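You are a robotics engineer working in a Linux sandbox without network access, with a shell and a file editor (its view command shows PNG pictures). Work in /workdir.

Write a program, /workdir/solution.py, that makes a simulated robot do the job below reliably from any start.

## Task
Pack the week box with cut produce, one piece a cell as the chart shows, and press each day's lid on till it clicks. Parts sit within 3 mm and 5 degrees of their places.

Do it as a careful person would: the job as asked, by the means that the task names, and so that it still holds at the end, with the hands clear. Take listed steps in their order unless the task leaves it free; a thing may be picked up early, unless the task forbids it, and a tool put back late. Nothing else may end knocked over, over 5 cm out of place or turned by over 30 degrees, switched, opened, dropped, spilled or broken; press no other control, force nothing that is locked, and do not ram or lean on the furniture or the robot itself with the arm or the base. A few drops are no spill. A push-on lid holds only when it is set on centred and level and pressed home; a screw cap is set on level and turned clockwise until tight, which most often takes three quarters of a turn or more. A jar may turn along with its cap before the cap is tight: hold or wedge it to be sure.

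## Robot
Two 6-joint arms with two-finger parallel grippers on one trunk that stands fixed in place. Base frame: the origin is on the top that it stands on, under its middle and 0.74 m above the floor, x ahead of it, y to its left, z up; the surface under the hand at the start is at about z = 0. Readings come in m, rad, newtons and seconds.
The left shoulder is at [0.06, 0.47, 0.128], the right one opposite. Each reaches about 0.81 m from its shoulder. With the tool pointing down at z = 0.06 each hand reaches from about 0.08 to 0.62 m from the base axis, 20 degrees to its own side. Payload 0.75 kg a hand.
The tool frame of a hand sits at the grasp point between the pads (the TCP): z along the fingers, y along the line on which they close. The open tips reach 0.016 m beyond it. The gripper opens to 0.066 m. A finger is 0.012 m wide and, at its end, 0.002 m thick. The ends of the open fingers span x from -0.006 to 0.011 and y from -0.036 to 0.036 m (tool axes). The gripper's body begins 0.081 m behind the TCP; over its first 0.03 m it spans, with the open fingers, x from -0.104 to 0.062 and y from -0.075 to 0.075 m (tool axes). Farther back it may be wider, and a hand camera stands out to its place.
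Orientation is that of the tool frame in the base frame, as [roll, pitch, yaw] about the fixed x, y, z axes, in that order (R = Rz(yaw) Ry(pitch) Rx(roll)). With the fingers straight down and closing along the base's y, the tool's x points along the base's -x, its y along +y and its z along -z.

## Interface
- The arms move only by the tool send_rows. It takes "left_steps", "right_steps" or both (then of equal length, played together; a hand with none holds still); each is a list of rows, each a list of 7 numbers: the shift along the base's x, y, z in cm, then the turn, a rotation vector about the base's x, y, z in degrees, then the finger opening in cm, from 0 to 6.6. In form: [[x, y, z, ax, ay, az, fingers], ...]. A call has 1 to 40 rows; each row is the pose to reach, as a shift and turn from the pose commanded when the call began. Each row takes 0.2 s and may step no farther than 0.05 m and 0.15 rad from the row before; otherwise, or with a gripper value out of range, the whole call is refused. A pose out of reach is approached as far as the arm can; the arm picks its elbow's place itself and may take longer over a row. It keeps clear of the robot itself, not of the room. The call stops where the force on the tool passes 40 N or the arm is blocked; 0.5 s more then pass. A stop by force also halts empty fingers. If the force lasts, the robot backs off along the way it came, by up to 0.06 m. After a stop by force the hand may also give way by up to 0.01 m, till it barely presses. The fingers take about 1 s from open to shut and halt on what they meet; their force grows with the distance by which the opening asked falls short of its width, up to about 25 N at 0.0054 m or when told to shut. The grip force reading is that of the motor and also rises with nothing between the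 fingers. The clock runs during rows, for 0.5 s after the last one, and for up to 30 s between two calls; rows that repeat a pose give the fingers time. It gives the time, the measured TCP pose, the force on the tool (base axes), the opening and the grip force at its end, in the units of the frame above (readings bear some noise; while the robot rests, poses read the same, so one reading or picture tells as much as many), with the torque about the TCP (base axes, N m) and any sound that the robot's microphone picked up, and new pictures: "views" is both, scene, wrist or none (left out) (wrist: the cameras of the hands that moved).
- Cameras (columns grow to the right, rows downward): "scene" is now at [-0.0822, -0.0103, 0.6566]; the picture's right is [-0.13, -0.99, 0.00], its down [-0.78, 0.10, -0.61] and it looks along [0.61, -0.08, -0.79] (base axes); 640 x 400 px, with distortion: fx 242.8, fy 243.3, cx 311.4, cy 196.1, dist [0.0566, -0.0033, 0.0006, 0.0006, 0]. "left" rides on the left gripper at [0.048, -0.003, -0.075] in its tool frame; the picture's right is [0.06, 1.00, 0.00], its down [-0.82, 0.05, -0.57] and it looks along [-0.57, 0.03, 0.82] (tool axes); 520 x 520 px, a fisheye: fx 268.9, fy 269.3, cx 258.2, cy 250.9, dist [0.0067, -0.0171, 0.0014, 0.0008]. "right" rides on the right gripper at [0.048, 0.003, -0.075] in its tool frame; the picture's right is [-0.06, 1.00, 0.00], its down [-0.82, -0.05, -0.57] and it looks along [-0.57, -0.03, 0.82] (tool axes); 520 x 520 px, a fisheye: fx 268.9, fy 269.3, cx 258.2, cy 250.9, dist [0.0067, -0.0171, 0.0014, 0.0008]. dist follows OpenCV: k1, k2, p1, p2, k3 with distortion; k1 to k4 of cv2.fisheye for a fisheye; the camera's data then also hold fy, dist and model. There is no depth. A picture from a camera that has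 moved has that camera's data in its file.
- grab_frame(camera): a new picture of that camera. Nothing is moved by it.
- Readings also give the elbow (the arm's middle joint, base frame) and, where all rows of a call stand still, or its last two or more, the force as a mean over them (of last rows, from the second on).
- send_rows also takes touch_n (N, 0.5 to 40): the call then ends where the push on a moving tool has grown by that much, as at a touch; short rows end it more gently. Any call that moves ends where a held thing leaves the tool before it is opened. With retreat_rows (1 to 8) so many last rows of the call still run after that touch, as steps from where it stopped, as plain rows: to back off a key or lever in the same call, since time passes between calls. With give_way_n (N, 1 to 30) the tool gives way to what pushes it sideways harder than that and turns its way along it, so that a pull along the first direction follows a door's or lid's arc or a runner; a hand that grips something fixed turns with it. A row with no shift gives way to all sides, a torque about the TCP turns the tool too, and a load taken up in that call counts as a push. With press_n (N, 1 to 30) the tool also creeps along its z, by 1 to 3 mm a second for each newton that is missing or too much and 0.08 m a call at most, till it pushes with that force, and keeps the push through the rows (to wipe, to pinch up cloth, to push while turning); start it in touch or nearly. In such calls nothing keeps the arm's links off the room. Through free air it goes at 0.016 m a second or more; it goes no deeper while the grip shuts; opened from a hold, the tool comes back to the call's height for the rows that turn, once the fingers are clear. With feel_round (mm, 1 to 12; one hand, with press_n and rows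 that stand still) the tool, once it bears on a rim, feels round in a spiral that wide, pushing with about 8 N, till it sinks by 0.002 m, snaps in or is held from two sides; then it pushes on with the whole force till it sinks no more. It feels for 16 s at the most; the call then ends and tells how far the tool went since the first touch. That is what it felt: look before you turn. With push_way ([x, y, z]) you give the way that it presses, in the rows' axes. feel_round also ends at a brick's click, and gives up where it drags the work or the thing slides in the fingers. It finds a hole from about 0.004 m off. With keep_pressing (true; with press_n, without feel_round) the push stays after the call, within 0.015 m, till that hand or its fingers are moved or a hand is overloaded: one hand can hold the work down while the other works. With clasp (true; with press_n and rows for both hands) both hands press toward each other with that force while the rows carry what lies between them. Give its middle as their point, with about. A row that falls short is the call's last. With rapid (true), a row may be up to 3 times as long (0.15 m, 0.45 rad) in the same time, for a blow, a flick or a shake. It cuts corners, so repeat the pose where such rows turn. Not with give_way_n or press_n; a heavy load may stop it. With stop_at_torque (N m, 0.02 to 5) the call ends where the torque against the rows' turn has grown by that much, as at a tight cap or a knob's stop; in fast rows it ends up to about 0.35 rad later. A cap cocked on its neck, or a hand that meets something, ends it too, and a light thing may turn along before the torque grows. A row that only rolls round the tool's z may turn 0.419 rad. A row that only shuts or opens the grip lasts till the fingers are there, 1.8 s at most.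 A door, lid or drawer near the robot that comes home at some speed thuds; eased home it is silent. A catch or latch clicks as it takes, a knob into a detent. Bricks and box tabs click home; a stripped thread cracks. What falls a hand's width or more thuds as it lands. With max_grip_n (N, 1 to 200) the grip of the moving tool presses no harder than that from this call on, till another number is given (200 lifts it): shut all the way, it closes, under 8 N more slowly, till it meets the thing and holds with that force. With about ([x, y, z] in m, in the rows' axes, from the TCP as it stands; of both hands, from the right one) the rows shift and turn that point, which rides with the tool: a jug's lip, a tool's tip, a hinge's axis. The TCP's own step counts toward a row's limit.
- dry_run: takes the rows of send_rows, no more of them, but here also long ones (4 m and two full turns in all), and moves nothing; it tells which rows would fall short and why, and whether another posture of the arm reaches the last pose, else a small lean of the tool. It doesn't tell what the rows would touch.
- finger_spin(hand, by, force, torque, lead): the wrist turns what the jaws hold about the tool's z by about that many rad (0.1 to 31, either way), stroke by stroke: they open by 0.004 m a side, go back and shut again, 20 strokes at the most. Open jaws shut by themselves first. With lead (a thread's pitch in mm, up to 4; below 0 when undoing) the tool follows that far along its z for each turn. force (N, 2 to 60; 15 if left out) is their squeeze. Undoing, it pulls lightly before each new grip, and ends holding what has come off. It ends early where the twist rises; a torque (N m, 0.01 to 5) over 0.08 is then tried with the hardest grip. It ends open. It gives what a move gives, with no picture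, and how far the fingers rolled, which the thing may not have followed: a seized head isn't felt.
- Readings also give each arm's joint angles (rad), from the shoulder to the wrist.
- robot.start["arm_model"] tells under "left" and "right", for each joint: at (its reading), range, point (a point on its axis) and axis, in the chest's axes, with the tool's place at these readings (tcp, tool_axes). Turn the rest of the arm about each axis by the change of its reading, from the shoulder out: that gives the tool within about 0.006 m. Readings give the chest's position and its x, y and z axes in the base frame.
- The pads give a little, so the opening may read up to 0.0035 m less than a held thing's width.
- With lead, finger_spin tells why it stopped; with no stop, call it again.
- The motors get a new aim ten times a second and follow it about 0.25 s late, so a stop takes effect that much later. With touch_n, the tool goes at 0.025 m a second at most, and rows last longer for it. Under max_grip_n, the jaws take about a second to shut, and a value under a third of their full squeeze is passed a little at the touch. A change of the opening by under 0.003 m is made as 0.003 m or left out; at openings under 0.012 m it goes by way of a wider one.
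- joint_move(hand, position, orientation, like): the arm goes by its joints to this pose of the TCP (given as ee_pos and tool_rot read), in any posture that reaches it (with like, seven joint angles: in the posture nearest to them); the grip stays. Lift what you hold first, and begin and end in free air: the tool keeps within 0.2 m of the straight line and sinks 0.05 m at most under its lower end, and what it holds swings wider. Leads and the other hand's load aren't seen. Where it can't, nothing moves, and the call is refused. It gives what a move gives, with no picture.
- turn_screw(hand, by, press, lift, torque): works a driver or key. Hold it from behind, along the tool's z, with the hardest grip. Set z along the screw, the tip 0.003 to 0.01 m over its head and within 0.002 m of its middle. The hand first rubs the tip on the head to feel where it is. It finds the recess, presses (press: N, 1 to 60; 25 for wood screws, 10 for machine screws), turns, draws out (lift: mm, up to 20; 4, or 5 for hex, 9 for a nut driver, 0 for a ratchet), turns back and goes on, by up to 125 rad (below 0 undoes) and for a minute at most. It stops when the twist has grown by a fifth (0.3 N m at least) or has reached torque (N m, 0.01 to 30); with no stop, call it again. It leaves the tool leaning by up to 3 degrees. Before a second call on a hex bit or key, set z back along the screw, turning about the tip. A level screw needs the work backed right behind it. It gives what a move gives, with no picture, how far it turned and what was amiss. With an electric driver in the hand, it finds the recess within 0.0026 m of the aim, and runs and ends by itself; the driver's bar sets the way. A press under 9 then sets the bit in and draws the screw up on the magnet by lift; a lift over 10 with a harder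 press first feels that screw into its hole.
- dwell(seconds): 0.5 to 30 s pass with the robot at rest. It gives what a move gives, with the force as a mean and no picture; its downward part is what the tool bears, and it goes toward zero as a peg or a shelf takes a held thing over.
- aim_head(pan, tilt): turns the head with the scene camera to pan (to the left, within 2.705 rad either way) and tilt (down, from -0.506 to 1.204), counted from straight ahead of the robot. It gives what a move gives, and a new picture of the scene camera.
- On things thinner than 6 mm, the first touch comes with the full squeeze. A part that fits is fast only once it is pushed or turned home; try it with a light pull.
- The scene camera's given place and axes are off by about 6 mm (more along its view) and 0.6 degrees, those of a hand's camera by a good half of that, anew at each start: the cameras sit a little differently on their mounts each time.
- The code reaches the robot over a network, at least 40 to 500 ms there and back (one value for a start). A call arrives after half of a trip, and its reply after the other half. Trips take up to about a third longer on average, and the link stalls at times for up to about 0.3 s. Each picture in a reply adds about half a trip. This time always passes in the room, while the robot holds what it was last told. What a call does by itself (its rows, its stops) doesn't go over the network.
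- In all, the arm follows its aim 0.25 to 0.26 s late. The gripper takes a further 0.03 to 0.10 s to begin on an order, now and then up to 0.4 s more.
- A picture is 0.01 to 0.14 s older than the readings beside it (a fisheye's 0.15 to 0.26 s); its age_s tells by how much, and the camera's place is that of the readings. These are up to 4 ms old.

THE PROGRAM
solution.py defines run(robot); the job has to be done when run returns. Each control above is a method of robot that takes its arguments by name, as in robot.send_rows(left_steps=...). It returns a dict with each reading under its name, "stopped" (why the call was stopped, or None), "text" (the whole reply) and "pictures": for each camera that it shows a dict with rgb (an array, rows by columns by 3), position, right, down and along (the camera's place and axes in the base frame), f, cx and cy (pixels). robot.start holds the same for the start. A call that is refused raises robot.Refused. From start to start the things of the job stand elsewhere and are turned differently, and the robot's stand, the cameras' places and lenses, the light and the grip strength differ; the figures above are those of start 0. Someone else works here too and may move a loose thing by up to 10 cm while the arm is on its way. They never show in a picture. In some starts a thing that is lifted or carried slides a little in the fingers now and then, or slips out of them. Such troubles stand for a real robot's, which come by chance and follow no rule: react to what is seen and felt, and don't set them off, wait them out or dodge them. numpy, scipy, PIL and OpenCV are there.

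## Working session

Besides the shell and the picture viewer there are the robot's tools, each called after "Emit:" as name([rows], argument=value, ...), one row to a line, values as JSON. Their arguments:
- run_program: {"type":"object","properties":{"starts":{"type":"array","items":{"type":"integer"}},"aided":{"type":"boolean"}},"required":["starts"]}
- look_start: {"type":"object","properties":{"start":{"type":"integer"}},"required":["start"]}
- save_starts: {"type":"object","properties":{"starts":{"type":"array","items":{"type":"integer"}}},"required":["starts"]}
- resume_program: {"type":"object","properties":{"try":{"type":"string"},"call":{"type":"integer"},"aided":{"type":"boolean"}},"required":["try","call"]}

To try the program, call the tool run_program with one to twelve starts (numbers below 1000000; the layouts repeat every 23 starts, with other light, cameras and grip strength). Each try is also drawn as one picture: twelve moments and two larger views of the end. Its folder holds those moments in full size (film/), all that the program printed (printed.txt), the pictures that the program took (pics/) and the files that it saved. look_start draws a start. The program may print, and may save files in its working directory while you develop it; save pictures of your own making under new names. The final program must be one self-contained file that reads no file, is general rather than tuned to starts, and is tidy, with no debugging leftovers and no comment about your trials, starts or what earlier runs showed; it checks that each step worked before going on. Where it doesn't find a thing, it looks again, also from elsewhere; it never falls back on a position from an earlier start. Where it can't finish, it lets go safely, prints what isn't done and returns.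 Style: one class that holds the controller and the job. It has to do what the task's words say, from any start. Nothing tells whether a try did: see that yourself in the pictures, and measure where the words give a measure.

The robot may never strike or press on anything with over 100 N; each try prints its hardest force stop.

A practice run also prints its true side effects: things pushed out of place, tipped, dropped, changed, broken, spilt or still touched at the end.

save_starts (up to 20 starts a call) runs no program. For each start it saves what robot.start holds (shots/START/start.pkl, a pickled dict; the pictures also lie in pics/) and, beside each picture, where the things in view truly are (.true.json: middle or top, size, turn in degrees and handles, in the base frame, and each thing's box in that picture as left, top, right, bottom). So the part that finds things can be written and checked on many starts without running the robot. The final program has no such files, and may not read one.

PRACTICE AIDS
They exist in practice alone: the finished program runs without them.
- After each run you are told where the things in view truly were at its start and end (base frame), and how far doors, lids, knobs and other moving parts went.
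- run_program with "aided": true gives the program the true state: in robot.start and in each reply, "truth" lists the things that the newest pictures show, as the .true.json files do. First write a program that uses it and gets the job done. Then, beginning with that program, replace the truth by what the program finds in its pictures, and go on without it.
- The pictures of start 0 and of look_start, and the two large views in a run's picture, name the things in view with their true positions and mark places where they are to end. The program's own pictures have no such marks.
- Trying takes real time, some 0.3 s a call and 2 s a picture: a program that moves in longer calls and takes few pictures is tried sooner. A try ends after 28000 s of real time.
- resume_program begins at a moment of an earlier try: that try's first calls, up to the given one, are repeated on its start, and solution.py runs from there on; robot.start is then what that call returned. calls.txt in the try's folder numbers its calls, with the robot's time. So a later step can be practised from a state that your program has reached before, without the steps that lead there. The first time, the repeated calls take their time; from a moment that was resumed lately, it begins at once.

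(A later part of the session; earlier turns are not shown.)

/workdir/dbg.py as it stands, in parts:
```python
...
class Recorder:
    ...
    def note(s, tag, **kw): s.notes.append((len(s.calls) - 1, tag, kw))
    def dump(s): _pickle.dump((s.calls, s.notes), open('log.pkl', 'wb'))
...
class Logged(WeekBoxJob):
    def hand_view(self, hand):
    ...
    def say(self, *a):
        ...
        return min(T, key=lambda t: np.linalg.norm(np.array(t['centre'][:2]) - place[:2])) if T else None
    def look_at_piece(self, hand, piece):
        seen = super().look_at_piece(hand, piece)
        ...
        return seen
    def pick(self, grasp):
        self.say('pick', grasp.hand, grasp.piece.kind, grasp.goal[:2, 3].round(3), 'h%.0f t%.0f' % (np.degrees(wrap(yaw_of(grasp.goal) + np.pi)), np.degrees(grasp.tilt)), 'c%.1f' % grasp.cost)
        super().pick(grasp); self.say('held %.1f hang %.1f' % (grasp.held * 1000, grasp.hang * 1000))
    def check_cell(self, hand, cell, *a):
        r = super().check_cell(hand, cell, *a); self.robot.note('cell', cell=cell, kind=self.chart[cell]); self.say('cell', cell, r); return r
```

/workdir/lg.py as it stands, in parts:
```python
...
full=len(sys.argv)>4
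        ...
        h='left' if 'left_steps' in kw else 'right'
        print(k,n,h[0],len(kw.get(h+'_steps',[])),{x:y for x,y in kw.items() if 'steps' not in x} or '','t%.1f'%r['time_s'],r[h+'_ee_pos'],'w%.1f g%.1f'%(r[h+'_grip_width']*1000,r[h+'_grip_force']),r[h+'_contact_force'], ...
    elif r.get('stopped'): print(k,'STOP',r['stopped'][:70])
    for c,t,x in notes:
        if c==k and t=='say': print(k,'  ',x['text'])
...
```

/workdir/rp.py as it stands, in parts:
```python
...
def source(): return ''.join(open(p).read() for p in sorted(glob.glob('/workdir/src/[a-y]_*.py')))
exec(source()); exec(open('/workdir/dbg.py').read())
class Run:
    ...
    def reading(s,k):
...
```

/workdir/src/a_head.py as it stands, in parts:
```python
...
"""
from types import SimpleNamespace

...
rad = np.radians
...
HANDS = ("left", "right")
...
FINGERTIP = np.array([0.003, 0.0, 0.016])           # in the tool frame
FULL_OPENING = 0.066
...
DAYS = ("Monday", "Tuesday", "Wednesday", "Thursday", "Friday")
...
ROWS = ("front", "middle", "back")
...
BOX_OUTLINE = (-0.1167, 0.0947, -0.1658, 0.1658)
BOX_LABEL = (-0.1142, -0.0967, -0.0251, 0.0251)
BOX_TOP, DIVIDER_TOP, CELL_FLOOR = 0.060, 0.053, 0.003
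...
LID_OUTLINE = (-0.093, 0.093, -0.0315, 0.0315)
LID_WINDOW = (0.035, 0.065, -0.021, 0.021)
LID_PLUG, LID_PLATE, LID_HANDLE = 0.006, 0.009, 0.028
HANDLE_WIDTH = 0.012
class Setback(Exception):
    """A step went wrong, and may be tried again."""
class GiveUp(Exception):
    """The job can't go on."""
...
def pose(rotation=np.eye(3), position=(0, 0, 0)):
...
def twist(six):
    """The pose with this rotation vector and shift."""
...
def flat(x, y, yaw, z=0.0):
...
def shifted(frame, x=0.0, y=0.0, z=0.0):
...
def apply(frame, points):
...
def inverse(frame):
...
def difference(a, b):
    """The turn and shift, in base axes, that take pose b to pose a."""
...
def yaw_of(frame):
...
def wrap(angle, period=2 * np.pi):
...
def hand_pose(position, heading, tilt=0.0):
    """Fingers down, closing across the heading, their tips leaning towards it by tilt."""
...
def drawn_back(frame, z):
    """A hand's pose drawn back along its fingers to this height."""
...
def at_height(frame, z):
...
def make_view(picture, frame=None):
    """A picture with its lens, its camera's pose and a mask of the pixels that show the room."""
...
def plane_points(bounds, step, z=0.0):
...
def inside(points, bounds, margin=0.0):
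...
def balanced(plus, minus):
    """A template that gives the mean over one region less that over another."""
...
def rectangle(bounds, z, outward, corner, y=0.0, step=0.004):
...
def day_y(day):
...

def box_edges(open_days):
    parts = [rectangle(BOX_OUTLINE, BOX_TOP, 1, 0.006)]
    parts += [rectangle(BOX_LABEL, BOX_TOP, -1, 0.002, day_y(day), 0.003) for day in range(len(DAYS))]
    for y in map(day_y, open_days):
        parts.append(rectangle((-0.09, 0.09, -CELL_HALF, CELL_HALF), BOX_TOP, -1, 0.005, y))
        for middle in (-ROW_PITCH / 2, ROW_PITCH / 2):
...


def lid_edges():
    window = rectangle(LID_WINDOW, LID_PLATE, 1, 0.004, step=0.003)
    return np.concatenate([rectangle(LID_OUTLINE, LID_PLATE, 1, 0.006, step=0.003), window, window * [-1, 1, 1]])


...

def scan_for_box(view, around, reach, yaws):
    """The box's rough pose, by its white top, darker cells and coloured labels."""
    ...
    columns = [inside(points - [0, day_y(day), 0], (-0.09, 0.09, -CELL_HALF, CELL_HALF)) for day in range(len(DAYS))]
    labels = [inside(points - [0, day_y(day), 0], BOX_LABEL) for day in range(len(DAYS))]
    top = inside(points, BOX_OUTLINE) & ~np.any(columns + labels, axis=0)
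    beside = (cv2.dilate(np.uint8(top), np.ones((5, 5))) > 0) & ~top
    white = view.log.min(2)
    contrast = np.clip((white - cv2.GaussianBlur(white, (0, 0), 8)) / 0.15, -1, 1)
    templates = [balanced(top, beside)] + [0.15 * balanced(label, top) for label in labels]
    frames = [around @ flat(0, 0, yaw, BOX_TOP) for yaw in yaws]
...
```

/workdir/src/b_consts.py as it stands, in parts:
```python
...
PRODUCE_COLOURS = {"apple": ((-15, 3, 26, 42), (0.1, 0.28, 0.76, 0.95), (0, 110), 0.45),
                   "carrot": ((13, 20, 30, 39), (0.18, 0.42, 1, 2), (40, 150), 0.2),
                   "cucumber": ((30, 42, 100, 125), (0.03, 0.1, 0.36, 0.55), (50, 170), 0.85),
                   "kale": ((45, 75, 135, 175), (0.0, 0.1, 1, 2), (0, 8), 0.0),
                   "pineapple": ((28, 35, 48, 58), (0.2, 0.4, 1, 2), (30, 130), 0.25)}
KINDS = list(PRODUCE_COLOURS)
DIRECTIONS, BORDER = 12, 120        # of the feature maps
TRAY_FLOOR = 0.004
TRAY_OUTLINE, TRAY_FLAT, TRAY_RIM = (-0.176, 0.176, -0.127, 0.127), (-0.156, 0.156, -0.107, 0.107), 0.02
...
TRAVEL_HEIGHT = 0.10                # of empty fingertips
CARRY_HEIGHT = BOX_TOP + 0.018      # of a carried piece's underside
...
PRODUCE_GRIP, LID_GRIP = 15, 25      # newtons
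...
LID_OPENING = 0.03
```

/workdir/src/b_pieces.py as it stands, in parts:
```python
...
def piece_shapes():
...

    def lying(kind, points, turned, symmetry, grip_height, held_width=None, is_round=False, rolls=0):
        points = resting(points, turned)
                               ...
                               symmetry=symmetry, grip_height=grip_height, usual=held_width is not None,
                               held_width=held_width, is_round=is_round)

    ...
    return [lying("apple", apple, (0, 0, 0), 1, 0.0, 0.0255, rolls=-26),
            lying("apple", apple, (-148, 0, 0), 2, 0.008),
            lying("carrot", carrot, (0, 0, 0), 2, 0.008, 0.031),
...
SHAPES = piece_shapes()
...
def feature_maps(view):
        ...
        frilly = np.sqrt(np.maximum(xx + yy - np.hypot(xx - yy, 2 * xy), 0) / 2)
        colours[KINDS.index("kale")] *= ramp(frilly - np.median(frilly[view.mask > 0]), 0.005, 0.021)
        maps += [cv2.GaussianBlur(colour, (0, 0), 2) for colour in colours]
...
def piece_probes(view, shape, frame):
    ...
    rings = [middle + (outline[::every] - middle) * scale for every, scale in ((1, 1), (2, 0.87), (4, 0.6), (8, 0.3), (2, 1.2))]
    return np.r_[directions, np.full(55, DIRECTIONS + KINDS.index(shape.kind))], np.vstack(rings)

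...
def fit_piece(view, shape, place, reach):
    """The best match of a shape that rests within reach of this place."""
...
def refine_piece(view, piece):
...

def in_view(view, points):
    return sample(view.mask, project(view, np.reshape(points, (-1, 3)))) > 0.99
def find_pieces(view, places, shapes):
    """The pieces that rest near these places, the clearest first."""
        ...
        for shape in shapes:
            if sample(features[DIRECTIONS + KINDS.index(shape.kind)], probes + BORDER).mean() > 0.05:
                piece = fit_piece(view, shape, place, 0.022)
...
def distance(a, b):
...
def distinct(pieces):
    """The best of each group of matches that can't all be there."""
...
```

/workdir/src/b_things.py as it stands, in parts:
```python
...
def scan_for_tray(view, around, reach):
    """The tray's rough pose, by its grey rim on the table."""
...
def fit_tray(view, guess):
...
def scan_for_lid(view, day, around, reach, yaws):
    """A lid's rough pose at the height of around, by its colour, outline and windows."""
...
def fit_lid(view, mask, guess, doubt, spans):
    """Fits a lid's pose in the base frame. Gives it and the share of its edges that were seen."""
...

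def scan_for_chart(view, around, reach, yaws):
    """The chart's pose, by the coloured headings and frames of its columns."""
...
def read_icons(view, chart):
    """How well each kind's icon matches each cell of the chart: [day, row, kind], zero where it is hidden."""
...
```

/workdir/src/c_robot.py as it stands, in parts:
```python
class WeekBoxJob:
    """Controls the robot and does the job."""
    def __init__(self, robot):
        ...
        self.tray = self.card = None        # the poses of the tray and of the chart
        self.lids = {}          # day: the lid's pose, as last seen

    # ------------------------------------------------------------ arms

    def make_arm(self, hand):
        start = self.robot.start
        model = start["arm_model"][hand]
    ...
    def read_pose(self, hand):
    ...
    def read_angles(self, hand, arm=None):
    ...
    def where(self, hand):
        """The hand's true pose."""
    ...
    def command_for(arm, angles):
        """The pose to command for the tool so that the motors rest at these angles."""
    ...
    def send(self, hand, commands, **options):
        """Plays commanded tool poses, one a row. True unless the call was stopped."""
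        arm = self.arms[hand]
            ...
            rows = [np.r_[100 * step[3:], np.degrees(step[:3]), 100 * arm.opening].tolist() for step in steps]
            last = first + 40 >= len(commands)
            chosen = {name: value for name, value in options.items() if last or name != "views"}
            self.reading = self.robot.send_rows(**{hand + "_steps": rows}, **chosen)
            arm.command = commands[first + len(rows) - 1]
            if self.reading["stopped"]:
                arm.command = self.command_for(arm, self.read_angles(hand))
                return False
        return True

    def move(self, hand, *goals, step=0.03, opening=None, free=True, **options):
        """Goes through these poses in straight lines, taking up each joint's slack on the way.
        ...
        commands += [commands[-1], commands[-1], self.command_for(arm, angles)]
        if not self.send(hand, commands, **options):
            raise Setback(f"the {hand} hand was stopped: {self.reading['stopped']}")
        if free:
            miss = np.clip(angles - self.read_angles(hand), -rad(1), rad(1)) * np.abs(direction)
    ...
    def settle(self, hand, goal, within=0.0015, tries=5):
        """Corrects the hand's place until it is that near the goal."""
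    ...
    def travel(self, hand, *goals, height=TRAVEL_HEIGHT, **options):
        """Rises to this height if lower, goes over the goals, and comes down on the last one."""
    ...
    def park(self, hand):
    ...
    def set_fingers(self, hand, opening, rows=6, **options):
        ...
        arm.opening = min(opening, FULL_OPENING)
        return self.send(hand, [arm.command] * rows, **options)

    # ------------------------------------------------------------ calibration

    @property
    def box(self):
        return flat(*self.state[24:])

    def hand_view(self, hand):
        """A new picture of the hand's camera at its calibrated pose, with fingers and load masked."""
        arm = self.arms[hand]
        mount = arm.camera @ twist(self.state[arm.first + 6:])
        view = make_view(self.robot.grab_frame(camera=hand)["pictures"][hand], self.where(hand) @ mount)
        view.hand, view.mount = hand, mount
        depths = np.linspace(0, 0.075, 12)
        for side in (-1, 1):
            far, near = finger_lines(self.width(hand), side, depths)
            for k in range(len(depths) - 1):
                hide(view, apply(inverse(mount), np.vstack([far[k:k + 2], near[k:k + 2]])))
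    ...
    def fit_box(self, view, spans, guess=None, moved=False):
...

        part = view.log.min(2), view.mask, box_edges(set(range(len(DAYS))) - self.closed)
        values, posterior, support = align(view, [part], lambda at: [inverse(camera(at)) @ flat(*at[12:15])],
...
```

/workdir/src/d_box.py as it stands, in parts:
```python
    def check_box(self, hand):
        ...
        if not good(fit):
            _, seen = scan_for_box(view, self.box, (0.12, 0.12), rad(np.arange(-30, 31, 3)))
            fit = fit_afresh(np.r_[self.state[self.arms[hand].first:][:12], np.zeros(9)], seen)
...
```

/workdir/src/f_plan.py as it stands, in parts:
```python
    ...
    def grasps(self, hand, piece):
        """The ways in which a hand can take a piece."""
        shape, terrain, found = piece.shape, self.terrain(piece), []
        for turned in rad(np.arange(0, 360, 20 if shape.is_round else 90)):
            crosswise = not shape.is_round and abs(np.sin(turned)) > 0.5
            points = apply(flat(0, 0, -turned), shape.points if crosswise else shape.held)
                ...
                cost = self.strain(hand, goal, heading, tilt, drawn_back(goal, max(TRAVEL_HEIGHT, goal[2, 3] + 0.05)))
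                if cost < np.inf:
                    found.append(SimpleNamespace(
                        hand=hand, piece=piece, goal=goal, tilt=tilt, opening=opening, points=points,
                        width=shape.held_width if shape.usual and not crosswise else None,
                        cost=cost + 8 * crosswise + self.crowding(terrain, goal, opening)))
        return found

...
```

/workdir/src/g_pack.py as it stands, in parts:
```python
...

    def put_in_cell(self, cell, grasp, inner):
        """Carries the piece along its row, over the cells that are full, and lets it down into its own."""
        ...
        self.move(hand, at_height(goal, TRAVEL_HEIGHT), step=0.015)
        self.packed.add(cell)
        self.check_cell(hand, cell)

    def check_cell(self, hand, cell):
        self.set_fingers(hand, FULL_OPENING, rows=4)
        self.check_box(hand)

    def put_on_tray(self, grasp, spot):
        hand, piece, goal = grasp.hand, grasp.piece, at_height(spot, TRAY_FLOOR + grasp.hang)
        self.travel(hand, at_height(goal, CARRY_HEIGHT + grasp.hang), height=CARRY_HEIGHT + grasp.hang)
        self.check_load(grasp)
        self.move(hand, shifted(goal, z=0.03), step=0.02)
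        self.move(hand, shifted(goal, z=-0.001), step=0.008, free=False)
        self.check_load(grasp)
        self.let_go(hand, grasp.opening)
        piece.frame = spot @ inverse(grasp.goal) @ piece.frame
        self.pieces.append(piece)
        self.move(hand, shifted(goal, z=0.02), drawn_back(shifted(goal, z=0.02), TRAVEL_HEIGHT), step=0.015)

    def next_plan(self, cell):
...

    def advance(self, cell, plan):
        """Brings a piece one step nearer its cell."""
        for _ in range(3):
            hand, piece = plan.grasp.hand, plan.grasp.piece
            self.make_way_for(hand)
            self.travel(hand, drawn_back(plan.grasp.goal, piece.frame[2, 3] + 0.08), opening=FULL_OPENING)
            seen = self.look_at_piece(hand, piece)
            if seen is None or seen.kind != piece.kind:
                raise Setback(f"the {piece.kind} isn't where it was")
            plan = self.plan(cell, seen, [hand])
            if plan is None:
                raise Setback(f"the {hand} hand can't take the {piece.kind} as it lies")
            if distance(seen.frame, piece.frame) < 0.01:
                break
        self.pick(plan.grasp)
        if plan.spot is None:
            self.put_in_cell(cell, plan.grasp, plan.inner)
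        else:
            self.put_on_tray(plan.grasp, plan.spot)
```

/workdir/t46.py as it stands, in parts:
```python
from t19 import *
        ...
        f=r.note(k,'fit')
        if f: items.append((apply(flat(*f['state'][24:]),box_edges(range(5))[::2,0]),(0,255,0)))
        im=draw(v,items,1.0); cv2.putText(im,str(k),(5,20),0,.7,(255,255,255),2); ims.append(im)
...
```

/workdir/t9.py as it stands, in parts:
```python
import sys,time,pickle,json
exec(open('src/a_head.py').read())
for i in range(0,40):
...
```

```bash
cd /workdir && python3 - <<'E'
def sub(path, old, new, count=1):
    s=open(path).read(); assert s.count(old)>=1,(path,old); open(path,'w').write(s.replace(old,new) if count==0 else s.replace(old,new,count))

# ---- constants, colours
sub('src/a_head.py','LID_PLUG, LID_PLATE, LID_HANDLE = 0.006, 0.009, 0.028','LID_PLUG, LID_PLATE, LID_HANDLE = 0.004, 0.009, 0.028')
sub('src/b_consts.py','''(30, 130), 0.25)}
KINDS = list(PRODUCE_COLOURS)''','''(30, 130), 0.25),
                   "apple flesh": ((5, 22, 48, 58), (0.12, 0.28, 0.75, 0.95), (10, 120), 0.5)}
COLOURS = list(PRODUCE_COLOURS)
KINDS = COLOURS[:5]''')
sub('src/b_pieces.py','held_width=None, is_round=False, rolls=0):','held_width=None, is_round=False, rolls=0, colour=None):')
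sub('src/b_pieces.py','held_width=held_width, is_round=is_round)','held_width=held_width, is_round=is_round, colour=DIRECTIONS + COLOURS.index(colour or kind))')
sub('src/b_pieces.py','(-148, 0, 0), 2, 0.008),','(-148, 0, 0), 2, 0.008, colour="apple flesh"),')
sub('src/b_pieces.py','np.full(55, DIRECTIONS + KINDS.index(shape.kind))','np.full(55, shape.colour)')
sub('src/b_pieces.py','features[DIRECTIONS + KINDS.index(shape.kind)]','features[shape.colour]')
sub('src/b_pieces.py','colours[KINDS.index("kale")]','colours[COLOURS.index("kale")]')
sub('src/b_pieces.py','''def in_view(view, points):''','''def best_piece(view, shapes, place, reach):
    return max((refine_piece(view, fit_piece(view, shape, place, reach)) for shape in shapes), key=lambda each: each.score)


def shapes_of(kind):
    return [shape for shape in SHAPES if shape.kind == kind]


def in_view(view, points):''')

# ---- box model with its closed lids
sub('src/a_head.py','''def box_edges(open_days):
    parts = [rectangle(BOX_OUTLINE, BOX_TOP, 1, 0.006)]
    parts += [rectangle(BOX_LABEL, BOX_TOP, -1, 0.002, day_y(day), 0.003) for day in range(len(DAYS))]
    for y in map(day_y, open_days):
        parts.append(''','''def box_edges(closed):
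    parts = [rectangle(BOX_OUTLINE, BOX_TOP, 1, 0.006)]
    for day in range(len(DAYS)):
        y = day_y(day)
        parts.append(rectangle(BOX_LABEL, BOX_TOP, -1, 0.002, y, 0.003))
        if day in closed:
            parts.append(lid_edges() + [[0, y, BOX_TOP - LID_PLUG], [0, 0, 0], [0, 0, 0]])
            continue
        parts.append(''')
sub('src/a_head.py','rectangle(LID_OUTLINE, LID_PLATE, 1, 0.006, step=0.003), window','rectangle(LID_OUTLINE, LID_PLATE, -1, 0.006, step=0.003), window')
sub('src/a_head.py','def scan_for_box(view, around, reach, yaws):','def scan_for_box(view, around, reach, yaws, closed=()):')
sub('src/a_head.py','''    labels = [inside(points - [0, day_y(day), 0], BOX_LABEL) for day in range(len(DAYS))]
''','''    labels = [inside(points - [0, day_y(day), 0], BOX_LABEL) for day in range(len(DAYS))]
    for day in closed:
        on_lid = points - [0, day_y(day), 0]
        labels[day] |= inside(on_lid, LID_OUTLINE) & ~inside(np.abs(on_lid), LID_WINDOW)
''')
sub('src/a_head.py','''[0.15 * balanced(label, top) for label in labels]''','''[(0.5 if day in closed else 0.15) * balanced(label, ~label if day in closed else top)
                                           for day, label in enumerate(labels)]''')
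sub('src/c_robot.py','box_edges(set(range(len(DAYS))) - self.closed)','box_edges(self.closed)')
sub('src/d_box.py','rad(np.arange(-30, 31, 3)))','rad(np.arange(-30, 31, 3)), self.closed)')

# ---- sending
sub('src/c_robot.py','''            self.reading = self.robot.send_rows(**{hand + "_steps": rows}, **chosen)
            arm.command = commands[first + len(rows) - 1]
            if self.reading["stopped"]:
                arm.command = self.command_for(arm, self.read_angles(hand))
                return False
        return True
''','''            try:
                self.reading = self.robot.send_rows(**{hand + "_steps": rows}, **options)
            except self.robot.Refused as refusal:
                raise Setback(f"a move of the {hand} hand was refused: {refusal}") from None
            self.clicks += any(sound in str(self.reading.get("heard")) for sound in ("snap", "click"))
            arm.command = commands[first + len(rows) - 1]
            if self.reading["stopped"]:
                arm.command = self.read_pose(hand) @ pose(position=-FINGERTIP)
                raise Setback(self.reading["stopped"].split(";")[0])
''')
sub('src/c_robot.py','''            last = first + 40 >= len(commands)
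            chosen = {name: value for name, value in options.items() if last or name != "views"}
''','')
sub('src/c_robot.py','one a row. True unless the call was stopped."""','one a row."""')
sub('src/c_robot.py','''        if not self.send(hand, commands, **options):
            raise Setback(f"the {hand} hand was stopped: {self.reading['stopped']}")
''','''        self.send(hand, commands)
''')
sub('src/c_robot.py','opening=None, free=True, **options):','opening=None, free=True):')
sub('src/c_robot.py','        return self.send(hand, [arm.command] * rows, **options)\n','''        self.send(hand, [arm.command] * rows, **options)

    def let_go(self, hand, opening):
        self.arms[hand].load = None
        self.set_fingers(hand, opening, rows=5)

    def rise(self, hand, height=TRAVEL_HEIGHT):
        """Draws the fingers straight up out of what they are in, then back along themselves."""
        clear = shifted(self.where(hand), z=0.025)
        if clear[2, 3] < height + 0.02:
            self.move(hand, clear, drawn_back(clear, max(height, clear[2, 3])), step=0.015)

    def free_hands(self):
        for hand in HANDS:
            if self.arms[hand].opening == 0:
                self.let_go(hand, self.width(hand) + 0.008)
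            self.rise(hand)
''')
sub('src/c_robot.py','''        self.lids = {}          # day: the lid's pose, as last seen
''','''        self.lids = {}          # day: the lid's pose, as last seen
        self.clicks = 0         # how many have been heard
        self.lost_at = None     # the place near which a missing thing is sought first
        self.phantoms = []      # places where a piece seemed to be and wasn't
        self.failed = []        # the hand's poses of grasps that went wrong
''')
E
cat > src/e_look.py <<'E'

    # ------------------------------------------------------------ looking

    def head_views(self):
        """Pictures of the head's camera, from one direction after another."""
        yield make_view(self.robot.grab_frame(camera="scene")["pictures"]["scene"])
        for pan, tilt in ((-0.2, 0.85), (-0.6, 0.9), (0.3, 0.9)):
            self.reading = self.robot.aim_head(pan=pan, tilt=tilt)
            yield make_view(self.reading["pictures"]["scene"])

    def find_things(self):
        """Finds the box, the tray, the chart and the lids roughly. Gives the view that shows the chart."""
        for hand in HANDS:
            self.park(hand)
        found = {}
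        for view in self.head_views():
            for day in set(range(len(DAYS))) - self.lids.keys():
                score, lid = scan_for_lid(view, day, flat(0.4, -0.25, 0), (0.3, 0.4), rad(np.arange(0, 180, 6)))
                if score > 0.15:
                    self.lids[day] = lid
            scans = {"box": (scan_for_box, 0.45, flat(0.33, -0.05, 0), (0.2, 0.35), rad(np.arange(-30, 31, 3))),
                     "tray": (scan_for_tray, 0.6, flat(0.33, 0.05, 0), (0.2, 0.35)),
                     "chart": (scan_for_chart, 0.55, flat(0.56, -0.1, 0), (0.15, 0.25), rad(np.arange(-20, 21, 5)))}
            for name in scans.keys() - found.keys():
                scan_for, least, *arguments = scans[name]
                score, frame = scan_for(view, *arguments)
                if score > least:
                    found[name] = frame, view
            if len(found) == len(scans):
                box, self.tray, self.card = (found[name][0] for name in scans)
                self.state[24:] = *box[:2, 3], yaw_of(box)
                return found["chart"][1]
        raise GiveUp("not found: " + ", ".join(scans.keys() - found.keys()))

    def read_chart(self, head_view):
        """Reads the chart with the head's camera and the right hand's, until no cell is in doubt."""
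        matches = read_icons(head_view, self.card)
        evidence = matches * (matches.max(2, keepdims=True) > 0.55)
        for k, (back, aside) in enumerate(((0.25, -0.02), (0.24, 0.07), (0.22, -0.1), (0.18, 0.1), (0.18, -0.03))):
            self.travel("right", self.within_reach("right", self.card_foot @ hand_pose((-back, aside, 0.2), 0, rad(10))))
            view = self.check_box("right")
            score, card = scan_for_chart(view, self.card_foot, (0.04, 0.04), rad(np.arange(-10, 11, 2.5)))
            if score > 0.55:
                self.card, matches = card, read_icons(view, card)
                evidence += matches * (matches.max(2, keepdims=True) > 0.55)
            ranked = np.sort(evidence, axis=2)
            if (ranked[..., -1] - ranked[..., -2]).min() > (0.3 if k < 2 else 0.15):
                self.chart = {cell: KINDS[evidence[cell].argmax()] for cell in np.ndindex(evidence.shape[:2])}
                return
        raise GiveUp("the chart can't be read")

    @property
    def card_foot(self):
        return flat(*self.card[:2, 3], np.arctan2(-self.card[0, 1], self.card[1, 1]))

    def check_tray(self, view, reach=0.12):
        """Follows the tray's rim in this view."""
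        tray, share = fit_tray(view, self.tray)
        if share < 0.75 and reach:
            tray, share = fit_tray(view, scan_for_tray(view, self.tray, (reach, reach))[1])
        if share > 0.75:
            self.tray = tray

    def floor_at(self, places):
        """The height at which a piece would rest at these places."""
        on_tray, on_box = (inside(apply(inverse(frame), places), outline)
                           for frame, outline in ((self.tray, TRAY_OUTLINE), (self.box, BOX_OUTLINE)))
        return np.where(on_box, BOX_TOP - 0.02, np.where(on_tray, TRAY_FLOOR, 0.0))

    def places_near(self, centre, reach):
        """A grid of places round this one where a piece could lie."""
        places = plane_points((-reach, reach, -reach, reach), 0.04).reshape(-1, 3)
        places = places[np.linalg.norm(places, axis=1) < reach + 0.01] + centre * [1, 1, 0]
        places[:, 2] = self.floor_at(places)
        return places[~inside(apply(inverse(self.card_foot), places), (-0.02, 1, -0.22, 0.22))]

    def wanted(self, kind):
        """How many pieces of this kind are still to be packed."""
        return sum(own == kind for cell, own in self.chart.items() if cell not in self.packed)

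    def missing(self):
        return [kind for kind in KINDS if sum(piece.kind == kind for piece in self.pieces) < self.wanted(kind)]

    def remember(self, found):
        """Adds these pieces to those known, keeping the clearest of each kind, as many as are wanted."""
        ranked = distinct(self.pieces + found)
        self.pieces = [piece for kind in KINDS for piece in [each for each in ranked if each.kind == kind][:self.wanted(kind)]]

    def forget(self, piece):
        self.pieces = [other for other in self.pieces if other is not piece]
        self.lost_at = piece.frame[:3, 3]

    def overlook(self, hand, centre, heading, height):
        """Brings a hand to where its camera shows the surroundings of a place."""
        self.make_way_for(hand)
        self.travel(hand, self.within_reach(hand, hand_pose((*centre[:2], height), heading)), opening=FULL_OPENING)

    def survey_tray(self):
        for heading in rad([-90, 0]):
            self.overlook("left", self.tray[:3, 3], heading, 0.24)
            view = self.check_box("left")
            self.check_tray(view)
            places = apply(self.tray, plane_points((-0.14, 0.14, -0.08, 0.08), 0.04, TRAY_FLOOR).reshape(-1, 3))
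            found = find_pieces(view, places, [shape for shape in SHAPES if shape.usual])
            self.remember([piece for piece in found if piece.score > 0.45
                           and inside(apply(inverse(self.tray), piece.frame[:3, 3]), TRAY_FLAT, -0.012)])
        self.lost_at = self.tray[:3, 3]

    def search_round(self, bounds):
        """Places to look from: the one where a thing was lost, then a grid over bounds in the box's frame, the nearest first."""
        grid = apply(self.box, plane_points(bounds, 0.15).reshape(-1, 3))
        return [self.lost_at] + sorted(grid, key=lambda place: np.linalg.norm(place - self.lost_at))

    def search_pieces(self):
        """Looks for the pieces that are missing, until they are found."""
        for turned, least in ((0, 0.55), (rad(50), 0.42)):
            for centre in self.search_round((-0.15, 0.15, -0.15, 0.45)):
                hand = min(HANDS, key=lambda each: self.bearing(each, centre)[1])
                self.overlook(hand, centre, self.bearing(hand, centre)[0] + turned, 0.16)
                view = self.check_box(hand)
                self.check_tray(view)
                for cell, kind in self.chart.items():
                    if cell not in self.packed and kind in self.missing() and self.shows_packed(view, cell, least):
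                        self.packed.add(cell)
                shapes = [shape for shape in SHAPES if shape.usual or shape.kind in self.missing()]
                self.remember([piece for piece in find_pieces(view, self.places_near(centre, 0.12), shapes)
                               if piece.score > least and self.credible(piece)])
                if not self.missing():
                    return
            self.phantoms = []
        raise GiveUp("not found: " + ", ".join(self.missing()))

    def credible(self, piece):
        """Whether a match may be a loose piece, rather than a packed one or a mistake made before."""
        place = piece.frame[:3, 3]
        if any(self.chart[cell] == piece.kind and distance(self.cell_frame(cell), piece.frame) < 0.04 for cell in self.packed):
            return False
        if place[2] > TRAY_RIM and piece.kind not in self.missing():
            return False
        return piece.score > 0.7 or all(np.linalg.norm(place[:2] - other[:2]) > 0.02 for other in self.phantoms)

    def shows_packed(self, view, cell, least):
        """Whether this view shows the right kind of piece on the floor of a cell."""
        floor = apply(self.cell_frame(cell), [0, 0, CELL_FLOOR])
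        return (view.shows_box and distance(view.frame, pose(position=floor)) < 0.1 and in_view(view, floor)[0]
                and best_piece(view, shapes_of(self.chart[cell]), floor, 0.012).score > least)

    def look_at_piece(self, hand, piece):
        """Looks at a piece from where the hand is, and gives it as it lies now."""
        view = self.check_box(hand)
        self.check_tray(view, reach=0)
        place = piece.frame[:3, 3]
        seen = best_piece(view, shapes_of(piece.kind), place, 0.014)
        rival = best_piece(view, [shape for shape in SHAPES if shape.usual and shape.kind != piece.kind], place, 0.014)
        self.forget(piece)
        if seen.score < max(0.4, rival.score - 0.05):
            self.phantoms.append(place)
            raise Setback(f"the {piece.kind} isn't where it was")
        self.pieces.append(seen)
        return seen
E
python3 - <<'E'
import re
s=open('/workdir/src/g_pack.py').read()
a=s.index('    def pick('); b=s.index('    def put_in_cell')
s=s[:a]+'''    def pick(self, grasp):
        """Takes a piece and lifts it to the height at which it is carried."""
        hand, goal, piece = grasp.hand, grasp.goal, grasp.piece
        floor = piece.frame[2, 3]
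        above = drawn_back(goal, floor + piece.shape.size[2] + 0.008)
        self.move(hand, above, opening=grasp.opening)
        self.settle(hand, above)
        self.forget(piece)
        if self.presence(hand, piece) < 0.25:
            self.phantoms.append(piece.frame[:3, 3])
            raise Setback(f"the {piece.kind} isn't under the fingers")
        self.failed.append(goal)
        for again in range(2):
            if piece.shape.grip_height:
                self.move(hand, goal, step=0.012, free=False)
            else:       # to be held well, it has to be taken at the very bottom
                self.move(hand, at_height(goal, floor - 0.004 - 0.002 * again), step=0.01, free=False)
                self.move(hand, at_height(goal, self.where(hand)[2, 3] + 0.0005), free=False)
            if self.where(hand)[2, 3] > goal[2, 3] + 0.008:
                raise Setback(f"the fingers didn't get down round the {piece.kind}")
            self.set_fingers(hand, 0, rows=8, max_grip_n=PRODUCE_GRIP)
            width = self.width(hand)
            if 0.015 < width < grasp.opening - 0.002 and (grasp.width is None or abs(width - grasp.width) < 0.006):
                break
            self.set_fingers(hand, grasp.opening)
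            if width < 0.005:
                self.phantoms.append(piece.frame[:3, 3])
            if again or piece.shape.grip_height or width < 0.015:
                raise Setback(f"the grip on the {piece.kind} is {1000 * width:.0f} mm wide")
        grasp.held, grasp.hang = width, self.where(hand)[2, 3] - floor
        self.arms[hand].load = apply(inverse(self.where(hand)) @ piece.frame, piece.shape.points * 1.15)
        self.rise(hand, max(CARRY_HEIGHT, floor + 0.03) + grasp.hang)
        self.check_load(grasp)
        self.failed.pop()

    def presence(self, hand, piece):
        return refine_piece(self.hand_view(hand), piece).score

    def holds(self, grasp):
        return self.arms[grasp.hand].load is not None and self.width(grasp.hand) > grasp.held - 0.008

    def check_load(self, grasp):
        if not self.holds(grasp):
            raise Setback(f"the {grasp.piece.kind} has left the fingers")

'''+s[b:]
s=s.replace('''        self.packed.add(cell)
        self.check_cell(hand, cell)

    def check_cell(self, hand, cell):
        self.set_fingers(hand, FULL_OPENING, rows=4)
        self.check_box(hand)
''','''        self.check_cell(hand, cell)

    def check_cell(self, hand, cell):
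        """Counts a cell as packed once its piece is seen in it."""
        self.set_fingers(hand, FULL_OPENING, rows=4)
        if not self.shows_packed(self.check_box(hand), cell, 0.42):
            middle = self.cell_frame(cell)[:3, 3]
            heading = self.bearing(hand, middle)[0]
            self.overlook(hand, middle + 0.03 * np.array([np.cos(heading), np.sin(heading), 0]), heading, 0.11)
            if not self.shows_packed(self.check_box(hand), cell, 0.4):
                raise Setback(f"the {self.chart[cell]} isn't seen in its cell")
        self.packed.add(cell)
''')
s=s.replace('''        self.move(hand, shifted(goal, z=0.02), drawn_back(shifted(goal, z=0.02), TRAVEL_HEIGHT), step=0.015)
''','''        self.rise(hand)
''')
s=s.replace('def put_on_tray','def put_down').replace('at_height(spot, TRAY_FLOOR + grasp.hang)','at_height(spot, self.floor_at(spot[:3, 3]) + grasp.hang)')
s=s.replace('''        piece.frame = spot @ inverse(grasp.goal) @ piece.frame
''','''        piece.frame = at_height(spot @ inverse(grasp.goal) @ piece.frame, self.floor_at(spot[:3, 3]))
''')
a=s.index('    def advance(')
s=s[:a]+'''    def advance(self, cell, plan):
        """Brings a piece one step nearer its cell."""
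        for _ in range(3):
            hand, piece = plan.grasp.hand, plan.grasp.piece
            self.make_way_for(hand)
            self.travel(hand, drawn_back(plan.grasp.goal, piece.frame[2, 3] + 0.08), opening=FULL_OPENING)
            seen = self.look_at_piece(hand, piece)
            plan = self.plan(cell, seen, [hand])
            if plan is None:
                raise Setback(f"the {hand} hand can't take the {piece.kind} as it lies")
            if distance(seen.frame, piece.frame) < 0.01:
                break
        self.pick(plan.grasp)
        try:
            if plan.spot is None:
                self.put_in_cell(cell, plan.grasp, plan.inner)
            else:
                self.put_down(plan.grasp, plan.spot)
        except Setback:
            self.lost_at = self.where(hand)[:3, 3]
            if self.holds(plan.grasp):
                self.rise(hand, CARRY_HEIGHT + plan.grasp.hang)
                self.put_down(plan.grasp, plan.grasp.goal)
            raise

    def pack_next(self):
        """Works on the first empty cell for which there is a plan."""
        if self.missing():
            self.search_pieces()
        for cell in self.chart:
            plan = cell not in self.packed and self.next_plan(cell)
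            if plan:
                return self.advance(cell, plan)
        if self.pieces:
            kind = self.pieces[0].kind
            self.phantoms.append(self.pieces[0].frame[:3, 3])
            self.forget(self.pieces[0])
            raise Setback(f"neither hand can take the {kind} as it lies")
'''
open('/workdir/src/g_pack.py','w').write(s)

s=open('/workdir/src/f_plan.py').read()
s=s.replace('''                if cost < np.inf:
                    found.append(SimpleNamespace(
                        hand=hand, piece=piece, goal=goal, tilt=tilt, opening=opening, points=points,
                        width=shape.held_width if shape.usual and not crosswise else None,
                        cost=cost + 8 * crosswise + self.crowding(terrain, goal, opening)))''','''                if cost < np.inf:
                    repeats = sum(abs(wrap(yaw_of(goal) - yaw_of(other), np.pi)) < 0.3 for other in failed)
                    found.append(SimpleNamespace(
                        hand=hand, piece=piece, goal=goal, tilt=tilt, opening=opening, points=points,
                        width=shape.held_width if shape.usual and not crosswise and len(failed) < 2 else None,
                        cost=cost + 8 * crosswise + 3 * repeats + self.crowding(terrain, goal, opening)))''')
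s=s.replace('''        shape, terrain, found = piece.shape, self.terrain(piece), []
''','''        shape, terrain, found = piece.shape, self.terrain(piece), []
        failed = [goal for goal in self.failed if distance(goal, piece.frame) < 0.02]
''')
open('/workdir/src/f_plan.py','w').write(s)
E
cat > src/h_lids.py <<'E'

    # ------------------------------------------------------------ lids

    def seat(self, day):
        return self.box @ flat(0, day_y(day), 0, BOX_TOP - LID_PLUG)

    def spot_lid(self, day, around, reach, turns):
        """Looks for a lid near this pose from where the right hand is. True if it was found."""
        lid = find_lid(self.hand_view("right"), day, around, reach, turns)
        if lid is None:
            self.lids.pop(day, None)
            self.lost_at = around[:3, 3]
        else:
            self.lids[day] = lid
        return lid is not None

    def search_lid(self, day):
        for turned in rad([0, -50]):
            for centre in self.search_round((-0.1, 0.2, -0.32, 0.13)):
                self.overlook("right", centre, self.bearing("right", centre)[0] + turned, 0.2)
                self.check_box("right")
                if self.spot_lid(day, flat(*centre[:2], 0), 0.15, np.arange(0, 180, 6)):
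                    return
        raise GiveUp(f"not found: {DAYS[day]}'s lid")

    def lid_grasp(self, day):
        """The right hand's pose round a lid's handle."""
        lid, ways = self.lids[day], []
        terrain = self.terrain(lid)
        for heading in (0, np.pi):
            goal = lid @ flat(0, 0, heading) @ ON_HANDLE
            cost = self.strain("right", goal, yaw_of(lid) + heading, 0, drawn_back(goal, LID_CARRY + 0.02))
            turning = np.linalg.norm(difference(goal, self.where("right"))[:3])
            ways.append((cost + 0.3 * turning + self.crowding(terrain, goal, LID_OPENING), goal))
        cost, goal = min(ways, key=lambda way: way[0])
        if cost > 40:
            self.lost_at = self.lids.pop(day)[:3, 3]
            raise Setback(f"{DAYS[day]}'s lid can't be taken as it lies")
        return goal

    def take_lid(self, day):
        """Comes down on a lid's handle, looking on the way, and lifts the lid. Gives the pose at which it took it."""
        hand = "right"
        self.make_way_for(hand)
        if day not in self.lids:
            self.search_lid(day)
        for above, reach, turns in ((0.11, 0.1, np.arange(0, 180, 6)), (0.06, 0.012, [-4, 0, 4]), (0.027, 0.006, [0])):
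            goal = self.lid_grasp(day) @ pose(position=[0, 0, -above])
            if above > 0.1 or distance(goal, self.where(hand)) > 0.02:
                self.travel(hand, self.within_reach(hand, goal), height=LID_CARRY + 0.02, opening=FULL_OPENING)
            else:
                self.move(hand, goal, opening=FULL_OPENING if above > 0.05 else LID_OPENING)
            if not self.spot_lid(day, self.lids[day], reach, turns):
                raise Setback(f"{DAYS[day]}'s lid isn't where it was")
        goal = self.lid_grasp(day)
        self.settle(hand, goal @ pose(position=[0, 0, -0.025]))
        self.move(hand, goal, step=0.01, free=False)
        lid = self.lids.pop(day)
        self.lost_at = lid[:3, 3]
        if self.where(hand)[2, 3] > goal[2, 3] + 0.006:
            raise Setback(f"the fingers didn't get down round the handle of {DAYS[day]}'s lid")
        self.set_fingers(hand, 0, rows=8, max_grip_n=LID_GRIP)
        self.carry_lid(inverse(ON_HANDLE))
        self.rise(hand, max(LID_CARRY, lid[2, 3] + 0.04) + ON_HANDLE[2, 3])
        return goal

    def holds_lid(self):
        return self.arms["right"].load is not None and abs(self.width("right") - HANDLE_WIDTH) < 0.0045

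    def carry_lid(self, held):
        self.arms["right"].load = apply(held, plane_points((-0.096, 0.096, -0.032, 0.032), 0.064, LID_PLATE).reshape(-1, 3) * 1.05)
        if not self.holds_lid():
            raise Setback("the lid isn't in the fingers")

    def aim_lid(self, day):
        """Looks at the box and at the lid in the fingers. Gives the hand's pose that would seat the lid."""
        view = self.check_box("right")
        hand_frame = view.frame @ inverse(view.mount)
        fits = [fit_lid(view, view.open_mask, hand_frame @ inverse(ON_HANDLE) @ twist([0, pitch, 0, slid, 0, 0]),
                        (0.008, 0.08, 0.02, 0.008, 0.002, 0.005), (8, 5, 3, 2, 1.5))
                for pitch, slid in ((0, 0), (0, -0.012), (0, 0.012), (-0.2, 0), (0.2, 0))]
        lid, share = max(fits, key=lambda fit: fit[1])
        if share < 0.55:
            raise Setback(f"{DAYS[day]}'s lid isn't seen in the fingers")
        self.carry_lid(inverse(hand_frame) @ lid)
        return self.seat(day) @ inverse(lid) @ hand_frame, view.shows_box

    def press_lid(self, day):
        """Sets the lid on its column, centred and level, and presses until it clicks."""
        hand, arm, clicks = "right", self.arms["right"], self.clicks
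        way = [at_height(self.seat(day), LID_CARRY) @ ON_HANDLE]
        if apply(inverse(self.box), self.where(hand)[:3, 3])[1] < BOX_OUTLINE[2] - 0.05:
            way.insert(0, self.box @ flat(0, BOX_OUTLINE[2] - 0.05, 0, LID_CARRY) @ ON_HANDLE)
        self.travel(hand, *way, height=LID_CARRY)
        for nudge in LID_NUDGES:
            for _ in range(4):
                goal, seen = self.aim_lid(day)
                if seen and distance(goal, self.where(hand)) < 0.008:
                    break
                self.move(hand, self.within_reach(hand, shifted(goal, z=0.045 if seen else 0.09)))
            else:
                raise Setback("the box isn't seen under the lid")
            self.move(hand, shifted(goal, z=0.011), step=0.012)
            self.settle(hand, shifted(goal, z=0.011))
            goal = shifted(self.aim_lid(day)[0], *nudge)
            self.settle(hand, shifted(goal, z=0.011), within=0.001)
            self.move(hand, goal, step=0.005, free=False)
            for _ in range(5):
                if self.clicks > clicks or self.reading[hand + "_contact_force"][2] > LID_PUSH:
                    break
                self.send(hand, [shifted(arm.command, z=-depth) for depth in (0.002, 0.004, 0.006, 0.006, 0.006)])
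            if self.clicks > clicks:
                self.move(hand, self.where(hand), free=False)
                return
            self.move(hand, shifted(goal, z=0.04), step=0.012)
        raise Setback(f"{DAYS[day]}'s lid doesn't click")

    def close(self, day):
        hand, clicks = "right", self.clicks
        taken_at = self.take_lid(day)
        try:
            self.press_lid(day)
        except Setback:
            self.lost_at = self.where(hand)[:3, 3]
            if self.clicks == clicks:
                if self.holds_lid():
                    self.travel(hand, shifted(taken_at, z=0.03), height=LID_CARRY + ON_HANDLE[2, 3])
                    self.move(hand, taken_at, step=0.01, free=False)
                    self.lids[day] = taken_at @ inverse(ON_HANDLE)
                raise
        self.closed.add(day)
        self.let_go(hand, LID_OPENING)
        self.rise(hand, 0.14)
        self.set_fingers(hand, FULL_OPENING, rows=4)
        self.check_lid(day)

    def check_lid(self, day):
        lid = find_lid(self.check_box("right"), day, self.seat(day), 0.02, [-4, 0, 4])
        if lid is None or distance(lid, self.seat(day)) > 0.006:
            self.closed.remove(day)
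            self.lost_at = self.seat(day)[:3, 3]
            raise Setback(f"{DAYS[day]}'s lid isn't on its seat")

    # ------------------------------------------------------------ the job

    def persist(self, step, done, setbacks):
        """Repeats a step until it is done, through that many setbacks at most."""
        while not done():
            try:
                self.free_hands()
                step()
            except Setback as setback:
                print(f"Setback: {setback}.")
                setbacks -= 1
                if setbacks < 0:
                    raise GiveUp(str(setback)) from None

    def prepare(self):
        head_view = self.find_things()
        self.calibrate("right")
        self.read_chart(head_view)
        self.calibrate("left")
        self.survey_tray()

    def run(self):
        try:
            self.persist(self.prepare, lambda: self.pieces, 2)
            self.persist(self.pack_next, lambda: self.packed == self.chart.keys(), 25)
            for day in range(len(DAYS)):
                self.persist(lambda: self.close(day), lambda: day in self.closed, 6)
        except GiveUp as reason:
            print(f"Giving up: {reason}.")
        try:
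            self.free_hands()
            for hand in HANDS:
                self.park(hand)
        except Setback as setback:
            print(f"The hands aren't parked: {setback}.")
        undone = [f"{DAYS[day]}'s {ROWS[row]} cell" for day, row in np.ndindex(len(DAYS), len(ROWS)) if (day, row) not in self.packed]
        undone += [f"{name}'s lid" for day, name in enumerate(DAYS) if day not in self.closed]
        print("Not done: " + ", ".join(undone) + "." if undone else "The box is packed and all its lids are on.")
E
cat > src/z_run.py <<'E'


def run(robot):
    WeekBoxJob(robot).run()
E
python3 - <<'E'
s=open('/workdir/src/b_things.py').read()
s=s.replace('''def scan_for_chart(view''','''def find_lid(view, day, around, reach, turns):
    """The pose of a lid that lies near this one, or None. One that has fallen may lie higher, lower or aslant."""
    score, rough = scan_for_lid(view, day, around, (reach, reach), rad(turns))
    if score < 0.2:
        return None
    lid, share = fit_lid(view, view.mask, rough, (0.01, 0.01, 0.05, 0.005, 0.005, 0.003), (5, 3, 2, 1.5))
    if share < 0.8:
        eye = view.frame[:3, 3]
        for z, (roll, pitch) in product((0.005, 0.03, 0.06), ((0, 0), (-0.4, 0), (0.4, 0), (0, -0.3), (0, 0.3))):
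            place = eye + (rough[:3, 3] - eye) * (z - eye[2]) / (rough[2, 3] - eye[2])
            guess = flat(*place[:2], yaw_of(rough), z) @ twist([roll, pitch, 0, 0, 0, 0])
            other = fit_lid(view, view.mask, guess, (0.15, 0.15, 0.1, 0.01, 0.01, 0.015), (12, 8, 5, 3, 2, 1.5))
            lid, share = max((lid, share), other, key=lambda fit: fit[1])
    return lid if share > 0.55 else None


def scan_for_chart(view''')
s+='''

ON_HANDLE = hand_pose((0, 0, LID_PLATE + 0.001), 0)     # the hand's pose in the frame of a lid that it holds
'''
open('/workdir/src/b_things.py','w').write(s)
s=open('/workdir/src/a_head.py').read()
s=s.replace('from types import SimpleNamespace','from itertools import product\nfrom types import SimpleNamespace')
open('/workdir/src/a_head.py','w').write(s)
E
cat >> src/b_consts.py <<'E'
LID_CARRY = 0.097                   # the height of a carried lid's underside
LID_PUSH = 30                       # newtons
LID_NUDGES = ((0, 0), (0, 0), (0.002, 0), (-0.002, 0), (0, 0.002), (0, -0.002))
E
python3 - <<'E'
s=open('/workdir/dbg.py').read()
a=s.index('    def look_at_piece')
s=s[:a]+'''    def shape_no(self, p): return [i for i, s in enumerate(SHAPES) if s is p.shape][0]
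    def snapshot(self):
        self.robot.note('state', pieces=[(self.shape_no(p), p.frame.copy(), p.score) for p in self.pieces], packed=set(self.packed), closed=set(self.closed), tray=self.tray, card=self.card, lids=dict(self.lids), chart=dict(self.chart), state=self.state.copy(), doubt=self.doubt.copy(), lost_at=self.lost_at, phantoms=list(self.phantoms), failed=list(self.failed), arms=_pickle.loads(_pickle.dumps(self.arms)))
    def free_hands(self):
        super().free_hands(); self.snapshot()
    def look_at_piece(self, hand, piece):
        try: seen = super().look_at_piece(hand, piece)
        except Setback: self.say('look', hand, piece.kind, 'none'); raise
        self.robot.note('look', hand=hand, kind=piece.kind, was=piece.frame, seen=(seen.kind, self.shape_no(seen), seen.frame, seen.score))
        self.say('look', hand, piece.kind, '%s %.2f off %.0f' % ('' if seen.shape.usual else '*%d' % self.shape_no(seen), seen.score, 1000 * distance(seen.frame, piece.frame)))
        return seen
    def presence(self, hand, piece):
        s = super().presence(hand, piece); self.say('presence %s %.2f' % (piece.kind, s)); return s
    def pick(self, grasp):
        self.say('pick', grasp.hand, grasp.piece.kind, grasp.goal[:3, 3].round(3), 'h%.0f t%.0f' % (np.degrees(wrap(yaw_of(grasp.goal) + np.pi)), np.degrees(grasp.tilt)), 'c%.1f' % grasp.cost)
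        super().pick(grasp); self.say('held %.1f hang %.1f' % (grasp.held * 1000, grasp.hang * 1000))
    def check_cell(self, hand, cell):
        self.say('cell', cell); super().check_cell(hand, cell); self.robot.note('cell', cell=cell, kind=self.chart[cell])
    def remember(self, found):
        before = list(self.pieces); super().remember(found)
        if self.packed or len(before) > 10: self.say('found', [(p.kind, self.shape_no(p), p.frame[:3, 3].round(3).tolist(), round(float(p.score), 2)) for p in self.pieces if not any(distance(p.frame, b.frame) < .01 for b in before)], 'missing', self.missing())
    def spot_lid(self, day, around, *a):
        ok = super().spot_lid(day, around, *a); self.say('spot', day, ok and (1000 * difference(self.lids[day], around)).round(0))
        if ok: self.robot.note('held', lid=self.lids[day])
        return ok
    def carry_lid(self, held):
        self.robot.note('held', lid=self.where('right') @ held); self.say('in hand', (1000 * difference(ON_HANDLE @ held, np.eye(4))).round(1)); super().carry_lid(held)
    def aim_lid(self, day):
        goal, seen = super().aim_lid(day); self.say('aim', day, seen, (1000 * difference(goal, self.where('right'))).round(1)); return goal, seen
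    def persist(self, step, done, setbacks):
        def wrapped():
            try: step()
            except Setback as s: self.say('SETBACK', s); raise
        super().persist(wrapped, done, setbacks)
def debug_run(robot, body, cls=Logged):
    np.set_printoptions(suppress=True, linewidth=200)
    R = Recorder(robot); j = cls(R)
    try: body(j)
    except Exception as e: print(_tb.format_exc()[-500:])
    finally: R.dump(); print(len(j.packed), len(j.closed), j.reading['time_s'], len(R.calls))
'''
open('/workdir/dbg.py','w').write(s)
s=open('/workdir/lg.py').read()
s=s.replace("r.get('sound') or r.get('sounds') or ''","r.get('heard') or ''").replace("    for c,t,x in notes:","    elif r.get('heard'): print(k,'HEARD',r['heard'])\n    for c,t,x in notes:")
open('/workdir/lg.py','w').write(s)
E
sed -i 's/box_edges(range(5))/box_edges(())/' t46.py
cat > e6.py <<'E'
def run(robot):
    def body(j):
        hv=j.find_things(); j.calibrate('right'); j.read_chart(hv); j.lost_at=j.box[:3,3]
        for day in range(5): j.persist(lambda: j.close(day), lambda: day in j.closed, 3)
        j.park('right')
    debug_run(robot,body)
E
cat > e8.py <<'E'
def run(robot):
    debug_run(robot,lambda j: j.run())
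E
python3 build.py e6.py && python3 -m pyflakes solution.py 2>/dev/null | head; python3 t42.py
```

```text
apple [0.52 0.56 0.57 0.61 0.61 0.62 0.65 0.65 0.67 0.68 0.68 0.7  0.72 0.74 0.79 0.84 0.84] empty max 0.38 {'carrot': 0.6, 'cucumber': 0.27, 'kale': 0.11, 'pineapple': 0.58}
carrot [0.58 0.66 0.68 0.78 0.79 0.8 ] empty max 0.30 {'apple': 0.61, 'cucumber': 0.27, 'kale': 0.06, 'pineapple': 0.23}
cucumber [0.76 0.76 0.79 0.81 0.81 0.83 0.84 0.84 0.85 0.85 0.87 0.87 0.88 0.9 ] empty max 0.39 {'apple': 0.56, 'carrot': 0.32, 'kale': 0.29, 'pineapple': 0.45}
kale [0.75 0.78 0.79 0.79 0.8  0.8  0.81 0.81 0.84] empty max 0.16 {'apple': 0.23, 'carrot': 0.15, 'cucumber': 0.29, 'pineapple': 0.24}
pineapple [0.54 0.57 0.62 0.63 0.71 0.71 0.74 0.82] empty max 0.24 {'apple': 0.51, 'carrot': 0.42, 'cucumber': 0.55, 'kale': 0.18}
```

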